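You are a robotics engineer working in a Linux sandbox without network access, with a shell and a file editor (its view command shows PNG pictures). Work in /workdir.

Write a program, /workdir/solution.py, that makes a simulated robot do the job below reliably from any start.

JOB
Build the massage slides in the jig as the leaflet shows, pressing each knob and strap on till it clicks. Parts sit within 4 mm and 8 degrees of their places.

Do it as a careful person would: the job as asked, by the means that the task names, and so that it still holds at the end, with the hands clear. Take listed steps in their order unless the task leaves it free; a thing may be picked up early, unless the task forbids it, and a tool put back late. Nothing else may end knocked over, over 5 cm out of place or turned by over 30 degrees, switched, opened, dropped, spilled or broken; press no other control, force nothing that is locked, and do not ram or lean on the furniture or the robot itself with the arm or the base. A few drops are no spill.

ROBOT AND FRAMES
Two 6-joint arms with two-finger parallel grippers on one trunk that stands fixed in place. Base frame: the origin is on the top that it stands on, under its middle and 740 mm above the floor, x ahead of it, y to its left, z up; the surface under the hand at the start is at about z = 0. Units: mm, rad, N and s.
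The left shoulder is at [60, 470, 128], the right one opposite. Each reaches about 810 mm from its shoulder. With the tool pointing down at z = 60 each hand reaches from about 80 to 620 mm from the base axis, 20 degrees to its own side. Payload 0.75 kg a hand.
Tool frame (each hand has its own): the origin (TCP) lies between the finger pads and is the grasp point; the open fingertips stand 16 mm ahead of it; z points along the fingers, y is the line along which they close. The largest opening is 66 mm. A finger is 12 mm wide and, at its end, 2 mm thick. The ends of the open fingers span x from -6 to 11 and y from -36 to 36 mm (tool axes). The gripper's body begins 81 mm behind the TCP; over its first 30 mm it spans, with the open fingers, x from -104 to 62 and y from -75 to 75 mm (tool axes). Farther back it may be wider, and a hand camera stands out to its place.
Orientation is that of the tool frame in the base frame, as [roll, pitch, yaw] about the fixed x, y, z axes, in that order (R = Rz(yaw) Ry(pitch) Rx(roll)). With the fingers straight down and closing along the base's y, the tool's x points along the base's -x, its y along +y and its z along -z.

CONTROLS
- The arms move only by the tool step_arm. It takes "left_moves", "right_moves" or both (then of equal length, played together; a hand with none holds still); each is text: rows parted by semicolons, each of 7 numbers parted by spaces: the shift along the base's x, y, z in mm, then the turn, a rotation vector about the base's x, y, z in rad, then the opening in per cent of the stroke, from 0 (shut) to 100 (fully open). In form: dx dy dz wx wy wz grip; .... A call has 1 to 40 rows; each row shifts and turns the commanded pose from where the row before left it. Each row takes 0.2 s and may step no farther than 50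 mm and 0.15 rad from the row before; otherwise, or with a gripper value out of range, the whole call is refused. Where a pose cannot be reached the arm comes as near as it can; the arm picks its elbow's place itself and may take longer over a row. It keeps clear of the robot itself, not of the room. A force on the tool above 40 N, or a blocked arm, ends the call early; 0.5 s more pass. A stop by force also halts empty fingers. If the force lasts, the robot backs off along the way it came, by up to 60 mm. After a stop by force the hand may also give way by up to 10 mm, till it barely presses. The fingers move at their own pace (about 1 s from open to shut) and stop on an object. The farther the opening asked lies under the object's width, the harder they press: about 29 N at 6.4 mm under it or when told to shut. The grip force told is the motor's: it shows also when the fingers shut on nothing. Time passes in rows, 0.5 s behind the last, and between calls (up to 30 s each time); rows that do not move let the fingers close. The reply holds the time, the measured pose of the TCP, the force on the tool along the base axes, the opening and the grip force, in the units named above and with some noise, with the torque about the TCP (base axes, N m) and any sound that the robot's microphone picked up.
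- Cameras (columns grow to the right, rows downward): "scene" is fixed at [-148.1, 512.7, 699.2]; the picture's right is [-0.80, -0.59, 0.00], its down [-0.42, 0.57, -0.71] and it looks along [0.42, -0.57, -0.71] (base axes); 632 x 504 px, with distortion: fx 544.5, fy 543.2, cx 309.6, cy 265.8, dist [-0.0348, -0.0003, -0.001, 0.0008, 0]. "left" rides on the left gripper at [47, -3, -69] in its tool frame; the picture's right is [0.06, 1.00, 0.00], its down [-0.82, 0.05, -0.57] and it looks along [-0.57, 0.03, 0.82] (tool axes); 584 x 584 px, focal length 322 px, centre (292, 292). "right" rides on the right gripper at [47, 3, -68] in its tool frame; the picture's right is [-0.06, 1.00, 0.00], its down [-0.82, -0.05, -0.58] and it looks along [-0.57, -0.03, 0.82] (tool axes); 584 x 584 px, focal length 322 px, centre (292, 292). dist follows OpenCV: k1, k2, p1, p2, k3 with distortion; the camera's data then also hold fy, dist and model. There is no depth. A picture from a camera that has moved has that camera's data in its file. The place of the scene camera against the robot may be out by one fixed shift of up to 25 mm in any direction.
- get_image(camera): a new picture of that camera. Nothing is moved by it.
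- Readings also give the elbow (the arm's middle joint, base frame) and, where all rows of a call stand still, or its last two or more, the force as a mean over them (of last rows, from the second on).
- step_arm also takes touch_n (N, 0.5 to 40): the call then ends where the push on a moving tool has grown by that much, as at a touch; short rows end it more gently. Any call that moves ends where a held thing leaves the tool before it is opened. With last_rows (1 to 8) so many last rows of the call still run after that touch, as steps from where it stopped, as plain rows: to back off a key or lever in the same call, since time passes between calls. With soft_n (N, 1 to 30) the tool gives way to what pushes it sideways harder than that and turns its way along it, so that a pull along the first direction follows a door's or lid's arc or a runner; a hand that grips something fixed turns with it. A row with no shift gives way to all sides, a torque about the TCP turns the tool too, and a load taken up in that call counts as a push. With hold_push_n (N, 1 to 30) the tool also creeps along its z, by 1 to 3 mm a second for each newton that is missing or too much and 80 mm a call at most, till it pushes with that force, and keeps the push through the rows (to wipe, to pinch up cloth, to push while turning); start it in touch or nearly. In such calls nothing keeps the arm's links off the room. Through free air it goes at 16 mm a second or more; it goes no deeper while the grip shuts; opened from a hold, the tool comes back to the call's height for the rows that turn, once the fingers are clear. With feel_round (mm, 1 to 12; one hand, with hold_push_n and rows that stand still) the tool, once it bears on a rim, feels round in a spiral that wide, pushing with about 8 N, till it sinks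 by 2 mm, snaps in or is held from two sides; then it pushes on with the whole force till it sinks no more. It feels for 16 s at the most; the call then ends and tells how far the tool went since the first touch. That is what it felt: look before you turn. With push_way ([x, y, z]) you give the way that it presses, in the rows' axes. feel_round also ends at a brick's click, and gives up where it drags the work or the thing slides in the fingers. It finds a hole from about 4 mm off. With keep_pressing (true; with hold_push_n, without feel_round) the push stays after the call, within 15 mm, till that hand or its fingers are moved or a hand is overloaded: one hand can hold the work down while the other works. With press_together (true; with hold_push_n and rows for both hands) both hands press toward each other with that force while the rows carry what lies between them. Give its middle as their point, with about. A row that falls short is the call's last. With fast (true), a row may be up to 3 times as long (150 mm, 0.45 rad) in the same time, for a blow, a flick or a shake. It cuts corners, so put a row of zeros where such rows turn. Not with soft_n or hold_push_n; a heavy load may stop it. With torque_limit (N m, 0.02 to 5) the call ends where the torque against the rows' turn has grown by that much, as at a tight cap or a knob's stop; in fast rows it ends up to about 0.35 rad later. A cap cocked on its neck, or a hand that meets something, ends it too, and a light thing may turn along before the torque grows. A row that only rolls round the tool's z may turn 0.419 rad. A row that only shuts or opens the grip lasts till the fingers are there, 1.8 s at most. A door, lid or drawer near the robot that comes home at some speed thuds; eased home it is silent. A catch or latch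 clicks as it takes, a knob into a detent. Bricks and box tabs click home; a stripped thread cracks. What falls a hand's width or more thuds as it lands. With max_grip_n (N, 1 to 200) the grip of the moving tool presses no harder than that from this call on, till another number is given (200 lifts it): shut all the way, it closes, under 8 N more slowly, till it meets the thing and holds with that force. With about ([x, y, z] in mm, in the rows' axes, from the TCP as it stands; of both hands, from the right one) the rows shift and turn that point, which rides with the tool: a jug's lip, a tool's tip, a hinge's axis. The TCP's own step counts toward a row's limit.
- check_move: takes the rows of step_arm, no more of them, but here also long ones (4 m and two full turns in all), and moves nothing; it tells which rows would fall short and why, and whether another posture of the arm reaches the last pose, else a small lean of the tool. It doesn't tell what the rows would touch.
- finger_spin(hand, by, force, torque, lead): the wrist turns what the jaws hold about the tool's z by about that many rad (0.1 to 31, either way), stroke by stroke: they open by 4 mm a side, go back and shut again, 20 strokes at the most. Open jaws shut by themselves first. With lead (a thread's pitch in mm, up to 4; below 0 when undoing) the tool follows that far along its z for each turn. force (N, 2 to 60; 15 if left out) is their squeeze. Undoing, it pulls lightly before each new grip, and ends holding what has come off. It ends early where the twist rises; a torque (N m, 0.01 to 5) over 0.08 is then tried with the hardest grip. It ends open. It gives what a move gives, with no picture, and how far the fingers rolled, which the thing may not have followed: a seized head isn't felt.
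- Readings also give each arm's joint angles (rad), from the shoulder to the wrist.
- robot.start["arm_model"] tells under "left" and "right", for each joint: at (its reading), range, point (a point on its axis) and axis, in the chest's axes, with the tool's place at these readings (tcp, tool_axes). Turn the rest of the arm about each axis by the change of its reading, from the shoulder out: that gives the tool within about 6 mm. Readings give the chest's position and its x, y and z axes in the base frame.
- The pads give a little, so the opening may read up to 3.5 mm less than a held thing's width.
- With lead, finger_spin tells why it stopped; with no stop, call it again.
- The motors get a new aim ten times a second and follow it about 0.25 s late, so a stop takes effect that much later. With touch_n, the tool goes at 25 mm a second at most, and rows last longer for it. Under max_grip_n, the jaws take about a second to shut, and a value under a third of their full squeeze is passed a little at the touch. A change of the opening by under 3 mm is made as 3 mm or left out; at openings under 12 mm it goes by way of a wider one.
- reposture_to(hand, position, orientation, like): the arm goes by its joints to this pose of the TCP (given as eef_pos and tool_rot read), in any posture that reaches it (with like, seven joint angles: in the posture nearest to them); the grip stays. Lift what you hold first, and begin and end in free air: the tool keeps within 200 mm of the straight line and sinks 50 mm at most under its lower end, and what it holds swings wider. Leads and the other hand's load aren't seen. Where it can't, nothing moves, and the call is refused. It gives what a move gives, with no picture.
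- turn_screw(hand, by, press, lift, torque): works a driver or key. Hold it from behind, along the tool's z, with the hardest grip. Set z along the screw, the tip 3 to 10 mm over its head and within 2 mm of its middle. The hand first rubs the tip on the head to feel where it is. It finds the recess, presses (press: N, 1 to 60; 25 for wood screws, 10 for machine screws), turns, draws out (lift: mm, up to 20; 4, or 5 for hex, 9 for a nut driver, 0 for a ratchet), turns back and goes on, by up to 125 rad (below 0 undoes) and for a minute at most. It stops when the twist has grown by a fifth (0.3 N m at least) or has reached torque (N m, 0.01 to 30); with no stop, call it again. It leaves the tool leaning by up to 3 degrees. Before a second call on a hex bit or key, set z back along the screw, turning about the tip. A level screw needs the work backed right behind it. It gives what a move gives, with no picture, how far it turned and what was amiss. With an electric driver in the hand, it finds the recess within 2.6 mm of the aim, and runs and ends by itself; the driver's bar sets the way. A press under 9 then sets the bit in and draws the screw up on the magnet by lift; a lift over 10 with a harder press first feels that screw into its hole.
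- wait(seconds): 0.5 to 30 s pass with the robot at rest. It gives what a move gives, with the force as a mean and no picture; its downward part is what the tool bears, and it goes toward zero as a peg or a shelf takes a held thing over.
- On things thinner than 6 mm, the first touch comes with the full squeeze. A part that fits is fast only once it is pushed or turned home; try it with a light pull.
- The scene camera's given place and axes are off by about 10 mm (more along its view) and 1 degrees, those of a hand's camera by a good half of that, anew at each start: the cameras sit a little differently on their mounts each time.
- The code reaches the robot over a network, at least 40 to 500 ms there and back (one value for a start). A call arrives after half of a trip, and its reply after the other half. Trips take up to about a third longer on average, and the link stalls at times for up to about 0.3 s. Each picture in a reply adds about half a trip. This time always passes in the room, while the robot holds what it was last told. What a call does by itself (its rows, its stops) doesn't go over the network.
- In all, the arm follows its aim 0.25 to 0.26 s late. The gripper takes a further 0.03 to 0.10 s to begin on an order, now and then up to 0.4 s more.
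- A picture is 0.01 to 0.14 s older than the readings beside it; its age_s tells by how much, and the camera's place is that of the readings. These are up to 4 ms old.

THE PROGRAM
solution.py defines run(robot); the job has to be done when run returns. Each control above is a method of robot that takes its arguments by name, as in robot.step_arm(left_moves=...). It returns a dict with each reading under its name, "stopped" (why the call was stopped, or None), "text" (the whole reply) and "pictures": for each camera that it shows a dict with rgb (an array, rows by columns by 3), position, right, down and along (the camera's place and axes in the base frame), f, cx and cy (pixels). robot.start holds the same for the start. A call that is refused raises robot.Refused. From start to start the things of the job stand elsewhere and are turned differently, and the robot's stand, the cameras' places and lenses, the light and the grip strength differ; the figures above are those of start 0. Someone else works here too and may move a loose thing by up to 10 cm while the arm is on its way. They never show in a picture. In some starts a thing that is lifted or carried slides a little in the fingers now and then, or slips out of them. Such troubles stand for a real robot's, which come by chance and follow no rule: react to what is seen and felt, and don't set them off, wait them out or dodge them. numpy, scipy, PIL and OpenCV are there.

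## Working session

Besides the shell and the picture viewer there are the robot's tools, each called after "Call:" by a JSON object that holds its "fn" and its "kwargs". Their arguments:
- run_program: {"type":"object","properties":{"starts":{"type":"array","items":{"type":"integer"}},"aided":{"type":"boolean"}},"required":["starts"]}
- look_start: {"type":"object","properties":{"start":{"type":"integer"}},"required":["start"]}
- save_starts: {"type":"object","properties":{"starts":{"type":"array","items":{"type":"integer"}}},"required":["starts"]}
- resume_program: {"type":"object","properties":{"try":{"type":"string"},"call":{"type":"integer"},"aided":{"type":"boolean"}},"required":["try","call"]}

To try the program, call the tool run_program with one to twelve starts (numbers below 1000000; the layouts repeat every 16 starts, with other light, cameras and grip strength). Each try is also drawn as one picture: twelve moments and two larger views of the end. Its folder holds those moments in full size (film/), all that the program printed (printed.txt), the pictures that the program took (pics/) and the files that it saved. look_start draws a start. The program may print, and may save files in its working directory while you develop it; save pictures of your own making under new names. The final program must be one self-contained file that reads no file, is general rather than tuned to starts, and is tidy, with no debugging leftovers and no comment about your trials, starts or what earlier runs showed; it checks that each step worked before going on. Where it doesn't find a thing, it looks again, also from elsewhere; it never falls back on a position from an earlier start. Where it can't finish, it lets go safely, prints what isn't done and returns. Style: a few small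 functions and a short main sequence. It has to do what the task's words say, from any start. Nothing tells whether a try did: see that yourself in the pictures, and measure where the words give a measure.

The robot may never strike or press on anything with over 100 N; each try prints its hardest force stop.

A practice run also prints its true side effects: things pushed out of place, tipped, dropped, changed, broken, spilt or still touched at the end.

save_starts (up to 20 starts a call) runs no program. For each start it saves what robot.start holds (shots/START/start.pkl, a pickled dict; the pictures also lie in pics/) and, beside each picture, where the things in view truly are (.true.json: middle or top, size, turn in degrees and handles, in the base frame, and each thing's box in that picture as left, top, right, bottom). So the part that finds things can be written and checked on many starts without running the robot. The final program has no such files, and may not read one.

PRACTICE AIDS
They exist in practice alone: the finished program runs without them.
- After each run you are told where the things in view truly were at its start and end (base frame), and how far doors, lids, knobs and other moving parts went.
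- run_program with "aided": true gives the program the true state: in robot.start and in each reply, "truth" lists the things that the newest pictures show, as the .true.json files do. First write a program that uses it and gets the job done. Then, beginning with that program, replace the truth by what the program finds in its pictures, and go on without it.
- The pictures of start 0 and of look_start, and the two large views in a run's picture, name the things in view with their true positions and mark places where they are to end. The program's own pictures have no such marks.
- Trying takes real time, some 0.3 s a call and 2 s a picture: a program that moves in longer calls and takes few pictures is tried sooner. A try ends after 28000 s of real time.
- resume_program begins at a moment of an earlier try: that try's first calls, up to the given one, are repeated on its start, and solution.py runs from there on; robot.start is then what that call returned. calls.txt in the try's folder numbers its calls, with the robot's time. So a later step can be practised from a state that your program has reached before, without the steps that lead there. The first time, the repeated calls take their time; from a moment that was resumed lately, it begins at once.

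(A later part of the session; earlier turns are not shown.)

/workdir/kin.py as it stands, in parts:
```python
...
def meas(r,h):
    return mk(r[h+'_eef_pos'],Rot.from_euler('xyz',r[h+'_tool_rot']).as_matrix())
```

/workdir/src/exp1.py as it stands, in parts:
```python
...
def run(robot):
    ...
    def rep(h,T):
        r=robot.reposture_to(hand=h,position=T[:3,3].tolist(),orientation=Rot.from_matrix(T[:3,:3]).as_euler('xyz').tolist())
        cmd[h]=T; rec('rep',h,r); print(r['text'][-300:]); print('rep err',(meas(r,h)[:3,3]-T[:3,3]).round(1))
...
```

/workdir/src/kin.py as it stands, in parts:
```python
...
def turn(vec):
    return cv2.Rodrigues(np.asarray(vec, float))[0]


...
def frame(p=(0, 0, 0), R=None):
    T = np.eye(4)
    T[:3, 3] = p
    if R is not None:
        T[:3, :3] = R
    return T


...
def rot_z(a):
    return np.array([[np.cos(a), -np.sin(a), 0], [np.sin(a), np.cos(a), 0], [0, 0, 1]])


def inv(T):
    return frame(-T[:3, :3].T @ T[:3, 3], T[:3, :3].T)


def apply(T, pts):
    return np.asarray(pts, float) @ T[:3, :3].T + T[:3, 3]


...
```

View /workdir/tmp/c.png

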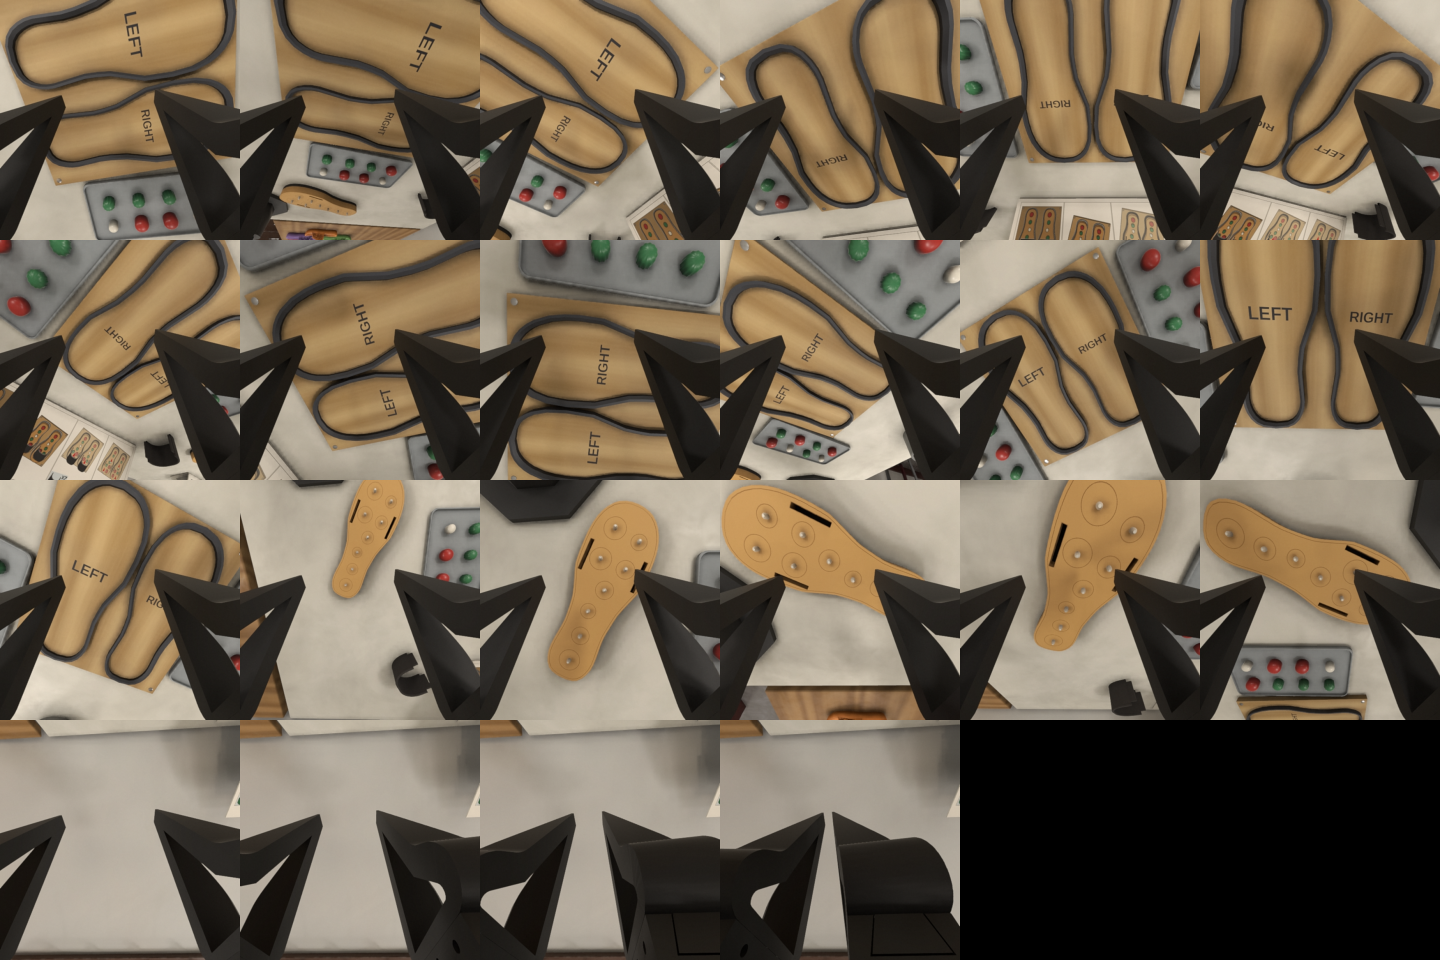

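```bash
cd /workdir; cat > tmp/base.py <<'EOF'
import sys,pickle,json; sys.path.insert(0,'/workdir')
exec(open('/workdir/src/kin.py').read())
from scipy.spatial.transform import Rotation as Rot
np.set_printoptions(suppress=True,linewidth=200)
def meas(r,h):
    return frame(r[h+'_eef_pos'],Rot.from_euler('xyz',r[h+'_tool_rot']).as_matrix())
def camT(p):
    R=np.array([p['right'],p['down'],p['along']]).T; u,_,v=np.linalg.svd(R)
    return frame(p['position'],u@v)
def proj(Tco,X,f=322.1,c=292.):
    P=apply(Tco,X); return P[...,:2]/P[...,2:]*f+c-.5
def rect(rgb,Tco,xr,yr,s,z=0):
    xs=np.arange(xr[0],xr[1],1/s); ys=np.arange(yr[1],yr[0],-1/s)
    X=np.stack([*np.meshgrid(xs,ys),np.full((len(ys),len(xs)),z)],-1)
    uv=proj(Tco,X).astype(np.float32)
    return cv2.remap(rgb,uv[...,0],uv[...,1],cv2.INTER_CUBIC)
def grid(im,xr,yr,s,step=20):
    im=im.copy()
    for x in range(int(np.ceil(xr[0]/step)*step),int(xr[1]),step):
        u=int((x-xr[0])*s); cv2.line(im,(u,0),(u,8),(0,0,255)); cv2.putText(im,str(x),(u-10,20),0,.35,(0,0,255))
    for y in range(int(np.ceil(yr[0]/step)*step),int(yr[1]),step):
        v=int((yr[1]-y)*s); cv2.line(im,(0,v),(8,v),(0,0,255)); cv2.putText(im,str(y),(10,v+4),0,.35,(0,0,255))
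    return im
EOF
cat > tmp/j.py <<'EOF'
exec(open('/workdir/tmp/base.py').read())
log=pickle.load(open('runs/006_start9/log.pkl','rb'))
pics=[e for e in log if e['kind']=='pic']
out=[]
for i,c,yaw in ((27,(272,-390),63),(28,(272,-390),63),(71,(350,450),58),(72,(350,450),58)):
    e=pics[i]; To=frame([*c,22],rot_z(np.radians(yaw)))
    im=rect(e['pic']['rgb'][:,:,::-1].copy(),inv(camT(e['pic']))@To,(-65,65),(-145,145),3)
    out.append(grid(im,(-65,65),(-145,145),3))
    print(inv(meas(e['r'],e['h']))@camT(e['pic']))
cv2.imwrite('tmp/c.png',np.hstack(out))
EOF
python3 tmp/j.py
```

```text
[[ -0.05951428  -0.81711271  -0.57339766  46.46793352]
 [  0.99822712  -0.04824837  -0.03485263   3.30627175]
 [  0.00081303  -0.57445532   0.81853553 -68.57696203]
 [  0.           0.           0.           1.        ]]
[[ -0.06078306  -0.81602141  -0.57481692  46.43460373]
 [  0.99815076  -0.0500909   -0.03443776   3.41526812]
 [ -0.00069115  -0.57584717   0.81755707 -68.95051501]
 [  0.           0.           0.           1.        ]]
[[  0.05944705  -0.81685248  -0.57377528  47.26469157]
 [  0.99823126   0.04901091   0.03364946  -2.90586632]
 [  0.0006346   -0.57476079   0.81832123 -67.57051777]
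 [  0.           0.           0.           1.        ]]
[[  0.05950029  -0.81627886  -0.57458554  47.16397201]
 [  0.99822826   0.04878537   0.03406352  -3.45028412]
 [  0.00022604  -0.57559432   0.81773537 -67.60706534]
 [  0.           0.           0.           1.        ]]
```

View /workdir/tmp/c.png

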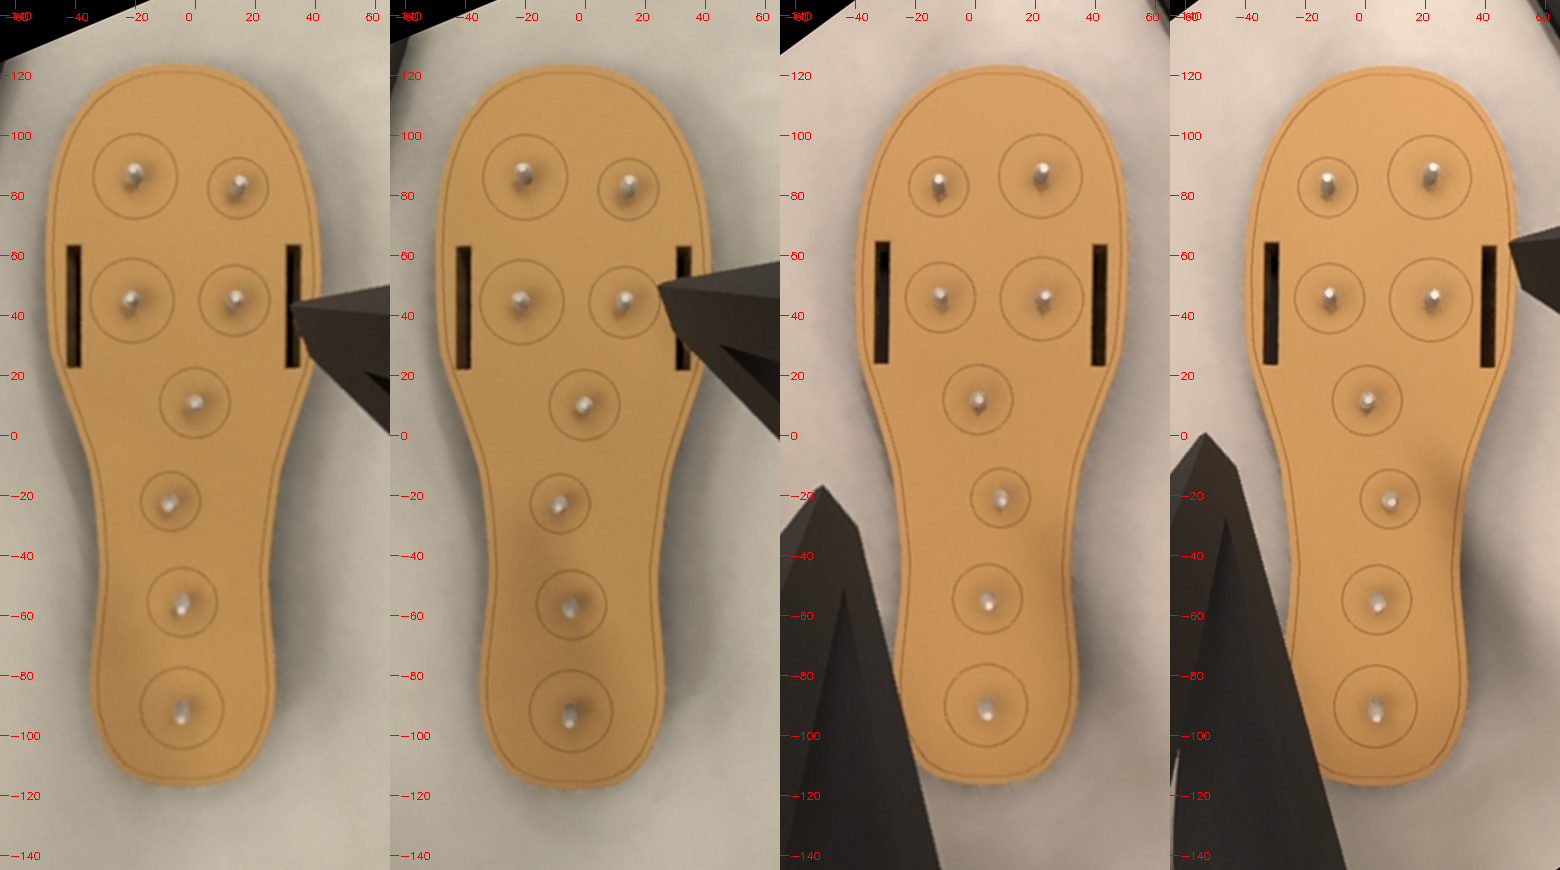

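```bash
cd /workdir; cat > tmp/ba_sole.py <<'EOF'
exec(open('/workdir/tmp/base.py').read())
log=pickle.load(open('runs/006_start9/log.pkl','rb'))
pics=[e for e in log if e['kind']=='pic' and e['tag']=='sole']
rings=np.array([[-.5,-94,14],[0,-58.5,12],[-4,-25,10],[4,8,12],[-17,42,14],[17.5,42,12],[-16,83.5,14],[18.5,79.5,10]],float)
slots=np.array([[-36.6,40,2.4,20.5],[36.6,40,2.4,20.5]])
def samp(img,uv): return ndimage.map_coordinates(img,[uv[...,1],uv[...,0]],order=1,mode='nearest')
def ringpts(r,n=32):
    a=np.arange(n)*2*np.pi/n; N=np.c_[np.cos(a),np.sin(a),0*a]
    return np.vstack([np.r_[c[:2],0]+c[2]*N for c in r]),np.tile(N,(len(r),1))
def slotpts(s):
    P=[];N=[]
    for x,y,a,b in s:
        for sg in (-1,1):
            for t in np.linspace(-.9,.9,8): P.append([x+sg*a,y+t*b,0]);N.append([sg,0,0])
            for t in (-.3,.3): P.append([x+t*a,y+sg*b,0]);N.append([0,sg,0])
    return np.array(P),np.array(N,float)
def measure(img,T,P,N,kind,rng):
    uv=proj(T,P); tg=proj(T,P+np.cross([0,0,1],N)*.1)-uv; n=np.c_[tg[:,1],-tg[:,0]]; n/=np.linalg.norm(n,axis=1)[:,None]
    n*=np.sign(((proj(T,P+N*.1)-uv)*n).sum(1))[:,None]
    t=np.arange(-rng-4,rng+4.01,.5); tt=np.c_[-n[:,1],n[:,0]]
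    pr=sum(samp(img,uv[:,None]+t[None,:,None]*n[:,None]+k*tt[:,None]) for k in (-1,0,1))/3
    r=ndimage.gaussian_filter1d(pr,1.8,axis=1,order=2 if kind=='line' else 1)[:,7:-7]*(-1 if kind=='fall' else 1); t=t[7:-7]
    i=np.clip(r.argmax(1),1,len(t)-2); j=np.arange(len(P)); a,b,c=r[j,i-1],r[j,i],r[j,i+1]
    d=t[i]+.25*np.clip((a-c)/(a-2*b+c-1e-9),-1,1)
    ok=(b>=a)&(b>=c)&(uv>8).all(1)&(uv<576).all(1)&(b>(.0015 if kind=='line' else .01))
    if kind=='line': ok&=pr.min(1)>pr.max(1)-.6
    return uv+d[:,None]*n,n,ok
def dT(x): return frame(x[:3],turn(x[3:]))
V=[]
for e in pics:
    t=[t for t in e['truth'] if t['name'].startswith(e['h']+'-foot')][0]
    sg=1 if e['h']=='right' else -1
    To=frame([*t['centre'][:2],22],rot_z(np.radians(t['yaw'])))@frame([-4*sg,3,0]); M=np.diag([sg,1,1,1.])
    rgb=e['pic']['rgb'].astype(float)
    V.append(dict(T=inv(camT(e['pic']))@To@M,g=np.log(rgb[...,0]+rgb[...,1]+10),c=(rgb[...,0]-rgb[...,2])/(rgb.sum(2)+30),e=e,M=M))
def mv(T,x): return T@dT(x)
for v in V:
    P,N=ringpts(rings); Ps,Ns=slotpts(slots)
    # coarse shift search
    resp=ndimage.gaussian_laplace(v['g'],1.0).clip(0,.03)
    best=max(((samp(resp,proj(v['T']@frame([x,y,0],rot_z(a)),P)).sum(),x,y,a) for x in np.arange(-8,8.1,.8) for y in np.arange(-8,8.1,.8) for a in (-.03,-.015,0,.015,.03)))
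    v['T']=v['T']@frame([best[1],best[2],0],rot_z(best[3]))
    for rng in (7,5,3,2):
        m,n,ok=measure(v['g'],v['T'],P,N,'line',rng)
        f=lambda x:((proj(mv(v['T'],x),P)-m)*n).sum(1)[ok]
        s=optimize.least_squares(f,np.zeros(6),loss='cauchy',f_scale=rng/4,x_scale=[1,1,1,.01,.01,.01]); v['T']=mv(v['T'],s.x)
    print(ok.sum(),np.median(abs(s.fun)).round(2),end='; ')
for it in range(3):
    P,N=ringpts(rings); Ps,Ns=slotpts(slots)
    Ms=[(measure(v['g'],v['T'],P,N,'line',2),measure(np.exp(v['g'])/300,v['T'],Ps,Ns,'rise',3)) for v in V]
    def f(x):
        r=x[:24].reshape(8,3); s=x[24:32].reshape(2,4); P,_=ringpts(r); Ps,_=slotpts(s); out=[100*(r[0,:2]-rings[0,:2]),100*(r[6,:2]-rings[6,:2])]
        for k,v in enumerate(V):
            T=mv(v['T'],x[32+6*k:38+6*k])
            for Q,(m,n,ok) in zip((P,Ps),Ms[k]): out.append(((proj(T,Q)-m)*n).sum(1)[ok])
        return np.concatenate(out)
    s=optimize.least_squares(f,np.r_[rings.ravel(),slots.ravel(),np.zeros(6*len(V))],loss='cauchy',f_scale=.3,x_scale='jac',max_nfev=12)
    rings=s.x[:24].reshape(8,3); slots=s.x[24:32].reshape(2,4)
    for k,v in enumerate(V): v['T']=mv(v['T'],s.x[32+6*k:38+6*k])
    print('\nmedian',np.median(abs(s.fun)))
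print(rings.round(2),slots.round(2))
pickle.dump((rings,slots,[(v['T'],v['e']) for v in V]),open('tmp/sole_ba.pkl','wb'))
# median texture
S=6;xr=(-55,55);yr=(-130,130)
st=[]
for v in V:
    im=rect(v['e']['pic']['rgb'],v['T'],xr,yr,S).astype(np.float32); st.append(im)
tex=np.median(np.array([st[i] for i in (1,2,3,11,12,13,9)]),0)
np.save('tmp/sole_tex.npy',tex); cv2.imwrite('tmp/c.png',np.rot90(grid(tex[:,:,::-1].astype(np.uint8),xr,yr,S,10)))
for v in V:
    e=v['e'];W=camT(e['pic'])@v['T']@v['M']; print(e['h'],W[:3,3].round(1),np.degrees(W[:2,2]).round(2),np.degrees(np.arctan2(W[1,0],W[0,0])).round(2),'tool',np.round(e['r'][e['h']+'_eef_pos']),np.degrees(e['r'][e['h']+'_tool_rot']).round())
EOF
time python3 tmp/ba_sole.py
```

```text
246 0.31; 253 0.23; 251 0.23; 204 0.34; 220 0.27; 42 0.63; 250 0.29; 117 0.28; 208 0.45; 54 0.77; 251 0.26; 253 0.26; 253 0.27; 216 0.31; 238 0.29; 212 0.35; 253 0.37; 108 0.39; 221 0.35; 204 0.29; 
median 0.05158757801010694

median 0.040605270978969835

median 0.04010878929456226
[[ -0.48 -94.19  13.84]
 [ -0.37 -58.26  11.58]
 [ -4.27 -24.31   9.84]
 [  3.82   8.57  11.58]
 [-17.04  42.53  13.82]
 [ 16.9   42.43  11.57]
 [-15.92  83.38  13.82]
 [ 18.01  79.29   9.83]] [[-36.36  40.59   2.47  20.39]
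 [ 36.31  40.39   2.46  20.39]]
right [ 267.5 -390.9   22.9] [ 0.57 -1.57] 63.34 tool [ 335. -398.  221.] [-180.  -21. -180.]
right [ 268.2 -392.6   22.3] [ 0.7  -1.45] 62.96 tool [ 271. -390.  134.] [-180.  -26.  180.]
right [ 268.8 -393.    22.8] [ 0.63 -1.44] 62.8 tool [ 270. -389.  108.] [-180.  -33. -180.]
right [ 268.9 -394.2   20.4] [ 0.87 -1.06] 62.95 tool [ 272. -389.   95.] [-180.   -1. -180.]
right [ 263.8 -384.1   21.3] [ 0.34 -1.19] 62.98 tool [ 271. -389.   96.] [-179.  -10.   90.]
right [ 275.1 -390.5   22.5] [8.16 9.98] 64.2 tool [ 272. -390.   95.] [-179.   -9.   40.]
right [ 268.7 -395.    19.8] [ 0.86 -1.07] 62.91 tool [ 233. -390.   79.] [-180.    0.  180.]
right [ 269.7 -394.7   20.6] [ 0.71 -1.  ] 62.87 tool [ 318. -391.   77.] [-180.   -1.  180.]
right [ 277.7 -389.2   19.9] [ 1.17 -0.94] 62.83 tool [ 272. -389.   95.] [179. -10. -90.]
right [ 269.  -394.4   27.4] [-1.97  2.54] 61.24 tool [ 271. -390.   85.] [179.   0. -60.]
left [349.7 455.9  21.2] [0.85 0.09] 57.09 tool [333. 399. 222.] [180. -21. 180.]
left [349.6 455.7  21.2] [0.84 0.29] 57.17 tool [350. 450. 142.] [ 180.  -25. -180.]
left [349.7 455.3  21.3] [0.78 0.37] 57.18 tool [347. 450. 108.] [ 180.  -34. -180.]
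left [350.  456.4  21. ] [ 0.83 -0.21] 57.2 tool [349. 451.  94.] [-180.   -2. -180.]
left [355.9 447.9  20.8] [ 0.33 -0.41] 57.21 tool [348. 451.  97.] [-179.  -10.   90.]
left [351.9 442.6  20.4] [ 0.28 -0.16] 57.19 tool [349. 449.  94.] [-179.   -9.   40.]
left [350.3 455.5  20.3] [ 0.81 -0.22] 57.22 tool [309. 451.  76.] [180.  -1. 180.]
left [350.8 457.1  21.6] [ 0.74 -0.31] 57.19 tool [396. 451.  76.] [-180.   -1.  180.]
left [341.1 449.8  20.9] [0.75 0.42] 57.1 tool [350. 449.  93.] [179. -10. -90.]
left [341.1 446.4  21.1] [0.81 0.39] 57.22 tool [349. 451.  86.] [179.   0. -60.]
real	0m10.822s
user	0m17.103s
sys	0m0.616s
```

View /workdir/tmp/c.png

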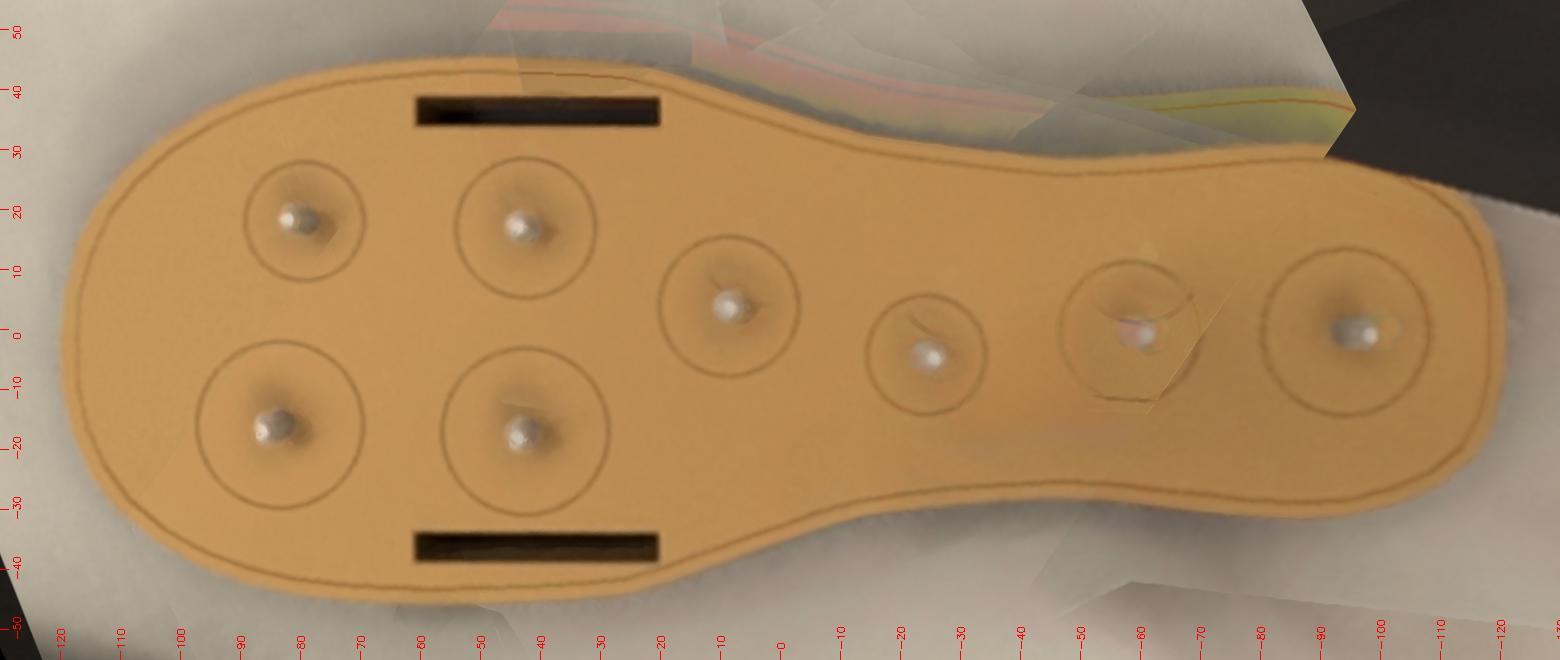

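```bash
cd /workdir; cat > tmp/ba2.py <<'EOF'
exec(open('/workdir/tmp/base.py').read())
src=open('tmp/ba_sole.py').read(); exec(src[src.index('def samp'):src.index('V=[]')])
rings,slots,VV=pickle.load(open('tmp/sole_ba.pkl','rb'))
NOM=np.array([[0,-94.5],[0,-58.5],[-4,-24.5],[4,8.5],[-17,42.5],[17,42.5],[-16,83.5],[18,79.5]])
def f(x): return ((rings[:,:2]@rot_z(x[0])[:2,:2].T)*x[1]+x[2:]-NOM).ravel()
s=optimize.least_squares(f,[0,1,0,0]); x=s.x; print(x,s.fun.round(2)); print(slots[:,:2]@rot_z(x[0])[:2,:2].T*x[1]+x[2:],slots[:,2:]*x[1],rings[:,2]*x[1])
A=frame([x[2],x[3],0],rot_z(x[0]))
V=[]
for k,(T,e) in enumerate(VV):
    if k in (5,9,0,10): continue
    T=T.copy(); T[:3,3]*=x[1]; T=T@inv(A); rgb=e['pic']['rgb'].astype(float)
    V.append(dict(T=T,g=np.log(rgb[...,0]+rgb[...,1]+10),c=(rgb[...,0]-rgb[...,2])/(rgb.sum(2)+30),e=e))
from scipy.interpolate import splprep,splev
half=np.array([[0,-118.5],[12,-117],[21,-111],[27,-100],[28.7,-88],[27.5,-70],[25.8,-48],[27,-30],[29.5,-12],[35,4],[41,21],[42.7,35],[43,55],[41,78],[35,95],[25,109],[13,116]])
C=np.vstack([half,[[0,117.5]],half[:0:-1]*[-1,1]])
def resample(C,n):
    tck,_=splprep(np.vstack([C,C[:1]]).T,s=0,per=1); D=np.array(splev(np.linspace(0,1,3000),tck)).T
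    L=np.r_[0,np.cumsum(np.linalg.norm(np.diff(D,axis=0),axis=1))]; u=np.interp(np.arange(n)/n*L[-1],L,np.linspace(0,1,3000))
    P=np.array(splev(u,tck)).T; d=np.array(splev(u,tck,der=1)).T; d/=np.linalg.norm(d,axis=1)[:,None]
    return np.c_[P,0*u],np.c_[d[:,1],-d[:,0],0*u]
def offs(P,N,key,kind,rng):
    O=[]
    for v in V:
        m,n,ok=measure(v[key],v['T'],P,N,kind,rng); sc=((proj(v['T'],P+N*.1)-proj(v['T'],P))*n).sum(1)*10
        O.append(np.where(ok,((m-proj(v['T'],P))*n).sum(1)/sc,np.nan))
    return np.nanmedian(O,0),np.nanmedian(abs(O-np.nanmedian(O,0)),0)
for it,rng in enumerate((3,3,2,2,1.5)):
    P,N=resample(C,160); o,sd=offs(P,N,'g','line',rng)
    o=np.nan_to_num(o); o=ndimage.median_filter(o,5 if it<2 else 1,mode='wrap'); C=(P+o[:,None]*N)[:,:2]; print(abs(o).max().round(2),np.nanmedian(sd))
P,N=resample(C,160); o,sd=offs(P+2.4*N,N,'c','fall',2); print('edge',(o+2.4)[::8].round(2))
P,N=resample(C,56); print(P[:,:2].round(1).tolist())
pickle.dump((C,[(v['T'],v['e']) for v in V]),open('tmp/sole2.pkl','wb'))
log=pickle.load(open('runs/006_start9/log.pkl','rb'))
pics=[e for e in log if e['kind']=='pic' and e['tag']=='jig']
out=[]
for i in (8,20,24):
    e=pics[i]; To=frame([330,0,10],rot_z(np.radians(-90)))
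    im=rect(e['pic']['rgb'][:,:,::-1].copy(),inv(camT(e['pic']))@To,(-140,140),(-170,170),2.2)
    out.append(grid(im,(-140,140),(-170,170),2.2))
cv2.imwrite('tmp/c.png',np.hstack(out))
EOF
time python3 tmp/ba2.py 2>&1 | grep -v Warn
```

```text
  return np.nanmedian(O,0),np.nanmedian(abs(O-np.nanmedian(O,0)),0)
[ 0.00301098  1.00268946  0.19745911 -0.08081455] [-0.   -0.03  0.    0.01 -0.01  0.03  0.01  0.03 -0.02  0.01  0.02  0.01 -0.02 -0.03  0.02 -0.02]
[[-36.38006132  40.51336072]
 [ 36.48660543  40.52594726]] [[ 2.4733104  20.44569765]
 [ 2.46975144 20.44393487]] [13.876748   11.61562564  9.8696008  11.6072092  13.8546099  11.60227169 13.85275648  9.85901897]
2.39 0.019571811097018083
0.07 0.020775850482045055
0.17 0.021860186641777683
0.01 0.020535366500969123
0.03 0.02053392261531429
edge [2.82 2.51 2.81 2.77 2.9  3.05 2.64 2.6  2.57 2.71 2.86 2.58 2.46 2.55 2.74 2.76 2.85 2.83 2.73 2.53]
[[0.0, -118.5], [9.9, -117.9], [19.0, -113.9], [24.8, -105.9], [28.0, -96.4], [28.9, -86.5], [28.2, -76.5], [27.2, -66.6], [26.5, -56.6], [26.1, -46.6], [27.1, -36.7], [28.3, -26.8], [29.7, -16.9], [32.0, -7.2], [34.9, 2.4], [37.9, 11.9], [41.0, 21.4], [42.6, 31.3], [42.9, 41.2], [43.1, 51.2], [42.6, 61.2], [41.4, 71.1], [39.4, 80.9], [36.3, 90.4], [31.5, 99.2], [25.2, 106.9], [17.3, 112.9], [8.0, 116.4], [-1.9, 117.4], [-11.9, 116.8], [-21.3, 113.6], [-29.3, 107.7], [-35.3, 99.7], [-39.3, 90.6], [-41.7, 80.9], [-42.9, 71.0], [-43.4, 61.0], [-43.2, 51.0], [-42.8, 41.0], [-42.1, 31.1], [-40.2, 21.3], [-36.9, 11.9], [-33.6, 2.5], [-30.3, -7.0], [-27.9, -16.7], [-26.6, -26.6], [-25.8, -36.5], [-25.1, -46.5], [-25.6, -56.5], [-26.7, -66.4], [-27.9, -76.3], [-28.4, -86.3], [-27.7, -96.3], [-24.7, -105.8], [-19.0, -113.8], [-9.9, -117.8]]
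real	0m0.751s
user	0m0.721s
sys	0m0.235s
```

View /workdir/tmp/c.png

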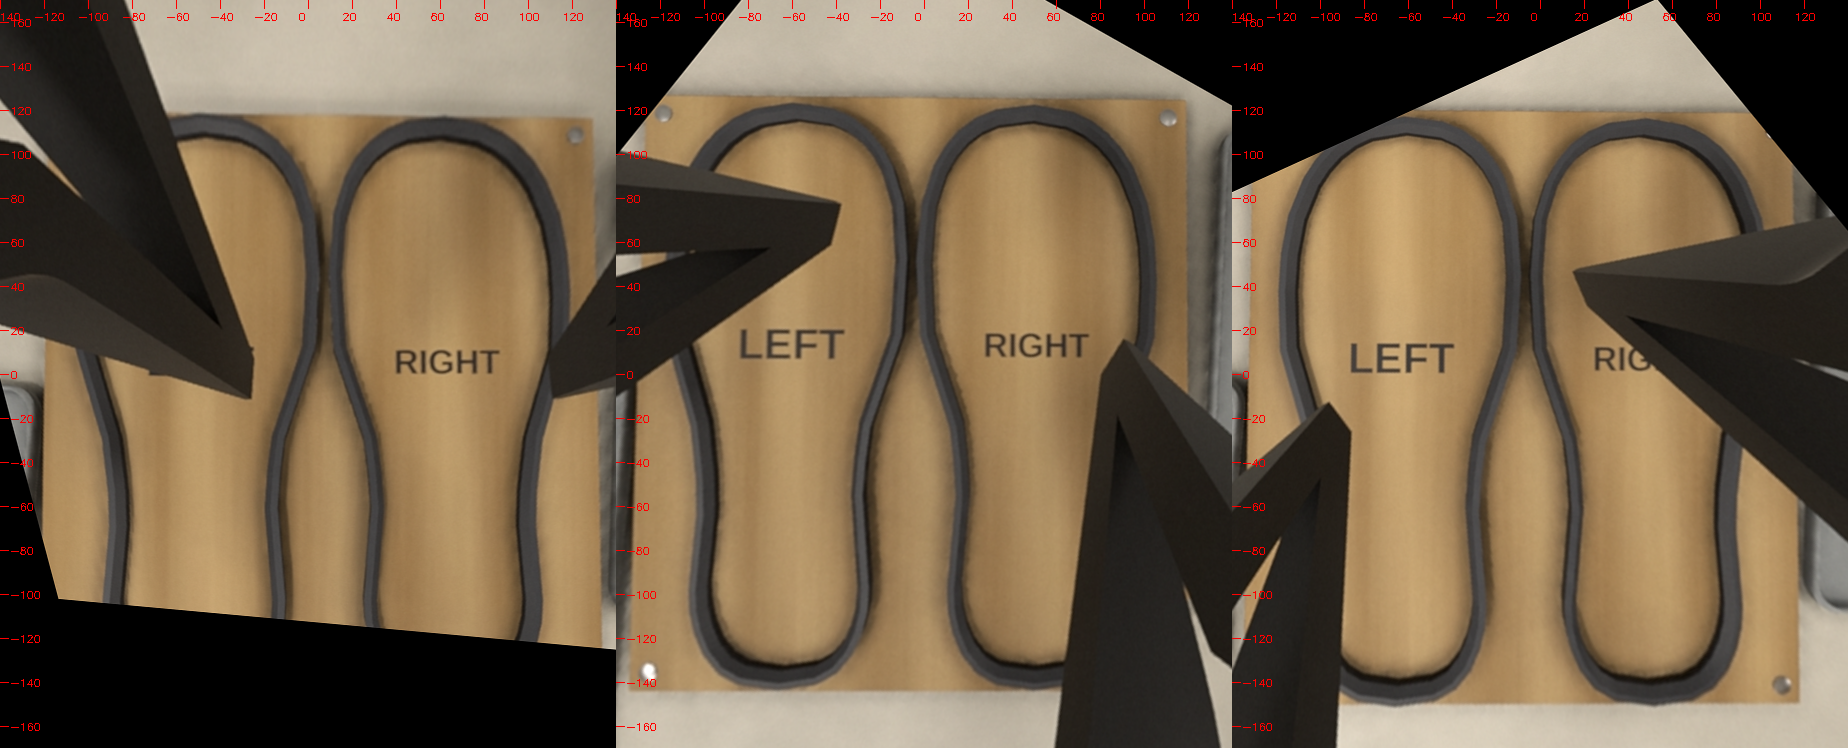

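```bash
cd /workdir; cat > tmp/j.py <<'EOF'
exec(open('/workdir/tmp/base.py').read())
log=pickle.load(open('runs/006_start9/log.pkl','rb'))
pics=[e for e in log if e['kind']=='pic' and e['tag']=='finger']
print([e['r'][e['h']+'_grip_width'] for e in pics])
out=[]
for i in (0,3,5,7):
    im=pics[i]['pic']['rgb'][:,:,::-1]; im=(255*(im/255.)**.6).astype(np.uint8)
    im=cv2.resize(im[184:584,92:492],None,fx=2,fy=2,interpolation=cv2.INTER_CUBIC)
    for u in range(100,492,50): cv2.putText(im,str(u),((u-92)*2,12),0,.4,(0,0,255)); cv2.line(im,((u-92)*2,12),((u-92)*2,20),(0,0,255))
    for v in range(200,584,50): cv2.putText(im,str(v),(10,(v-184)*2),0,.4,(0,0,255)); cv2.line(im,(0,(v-184)*2),(8,(v-184)*2),(0,0,255))
    out.append(im[:560])
cv2.imwrite('tmp/c.png',np.vstack([np.hstack(out[:2]),np.hstack(out[2:])]))
EOF
python3 tmp/j.py
```

```text
[66.0, 53.1, 39.9, 26.1, 20.1, 12.9, 6.0, 0.0, 66.0, 53.1, 39.9, 26.1, 20.1, 12.9, 6.0, 0.0]
```

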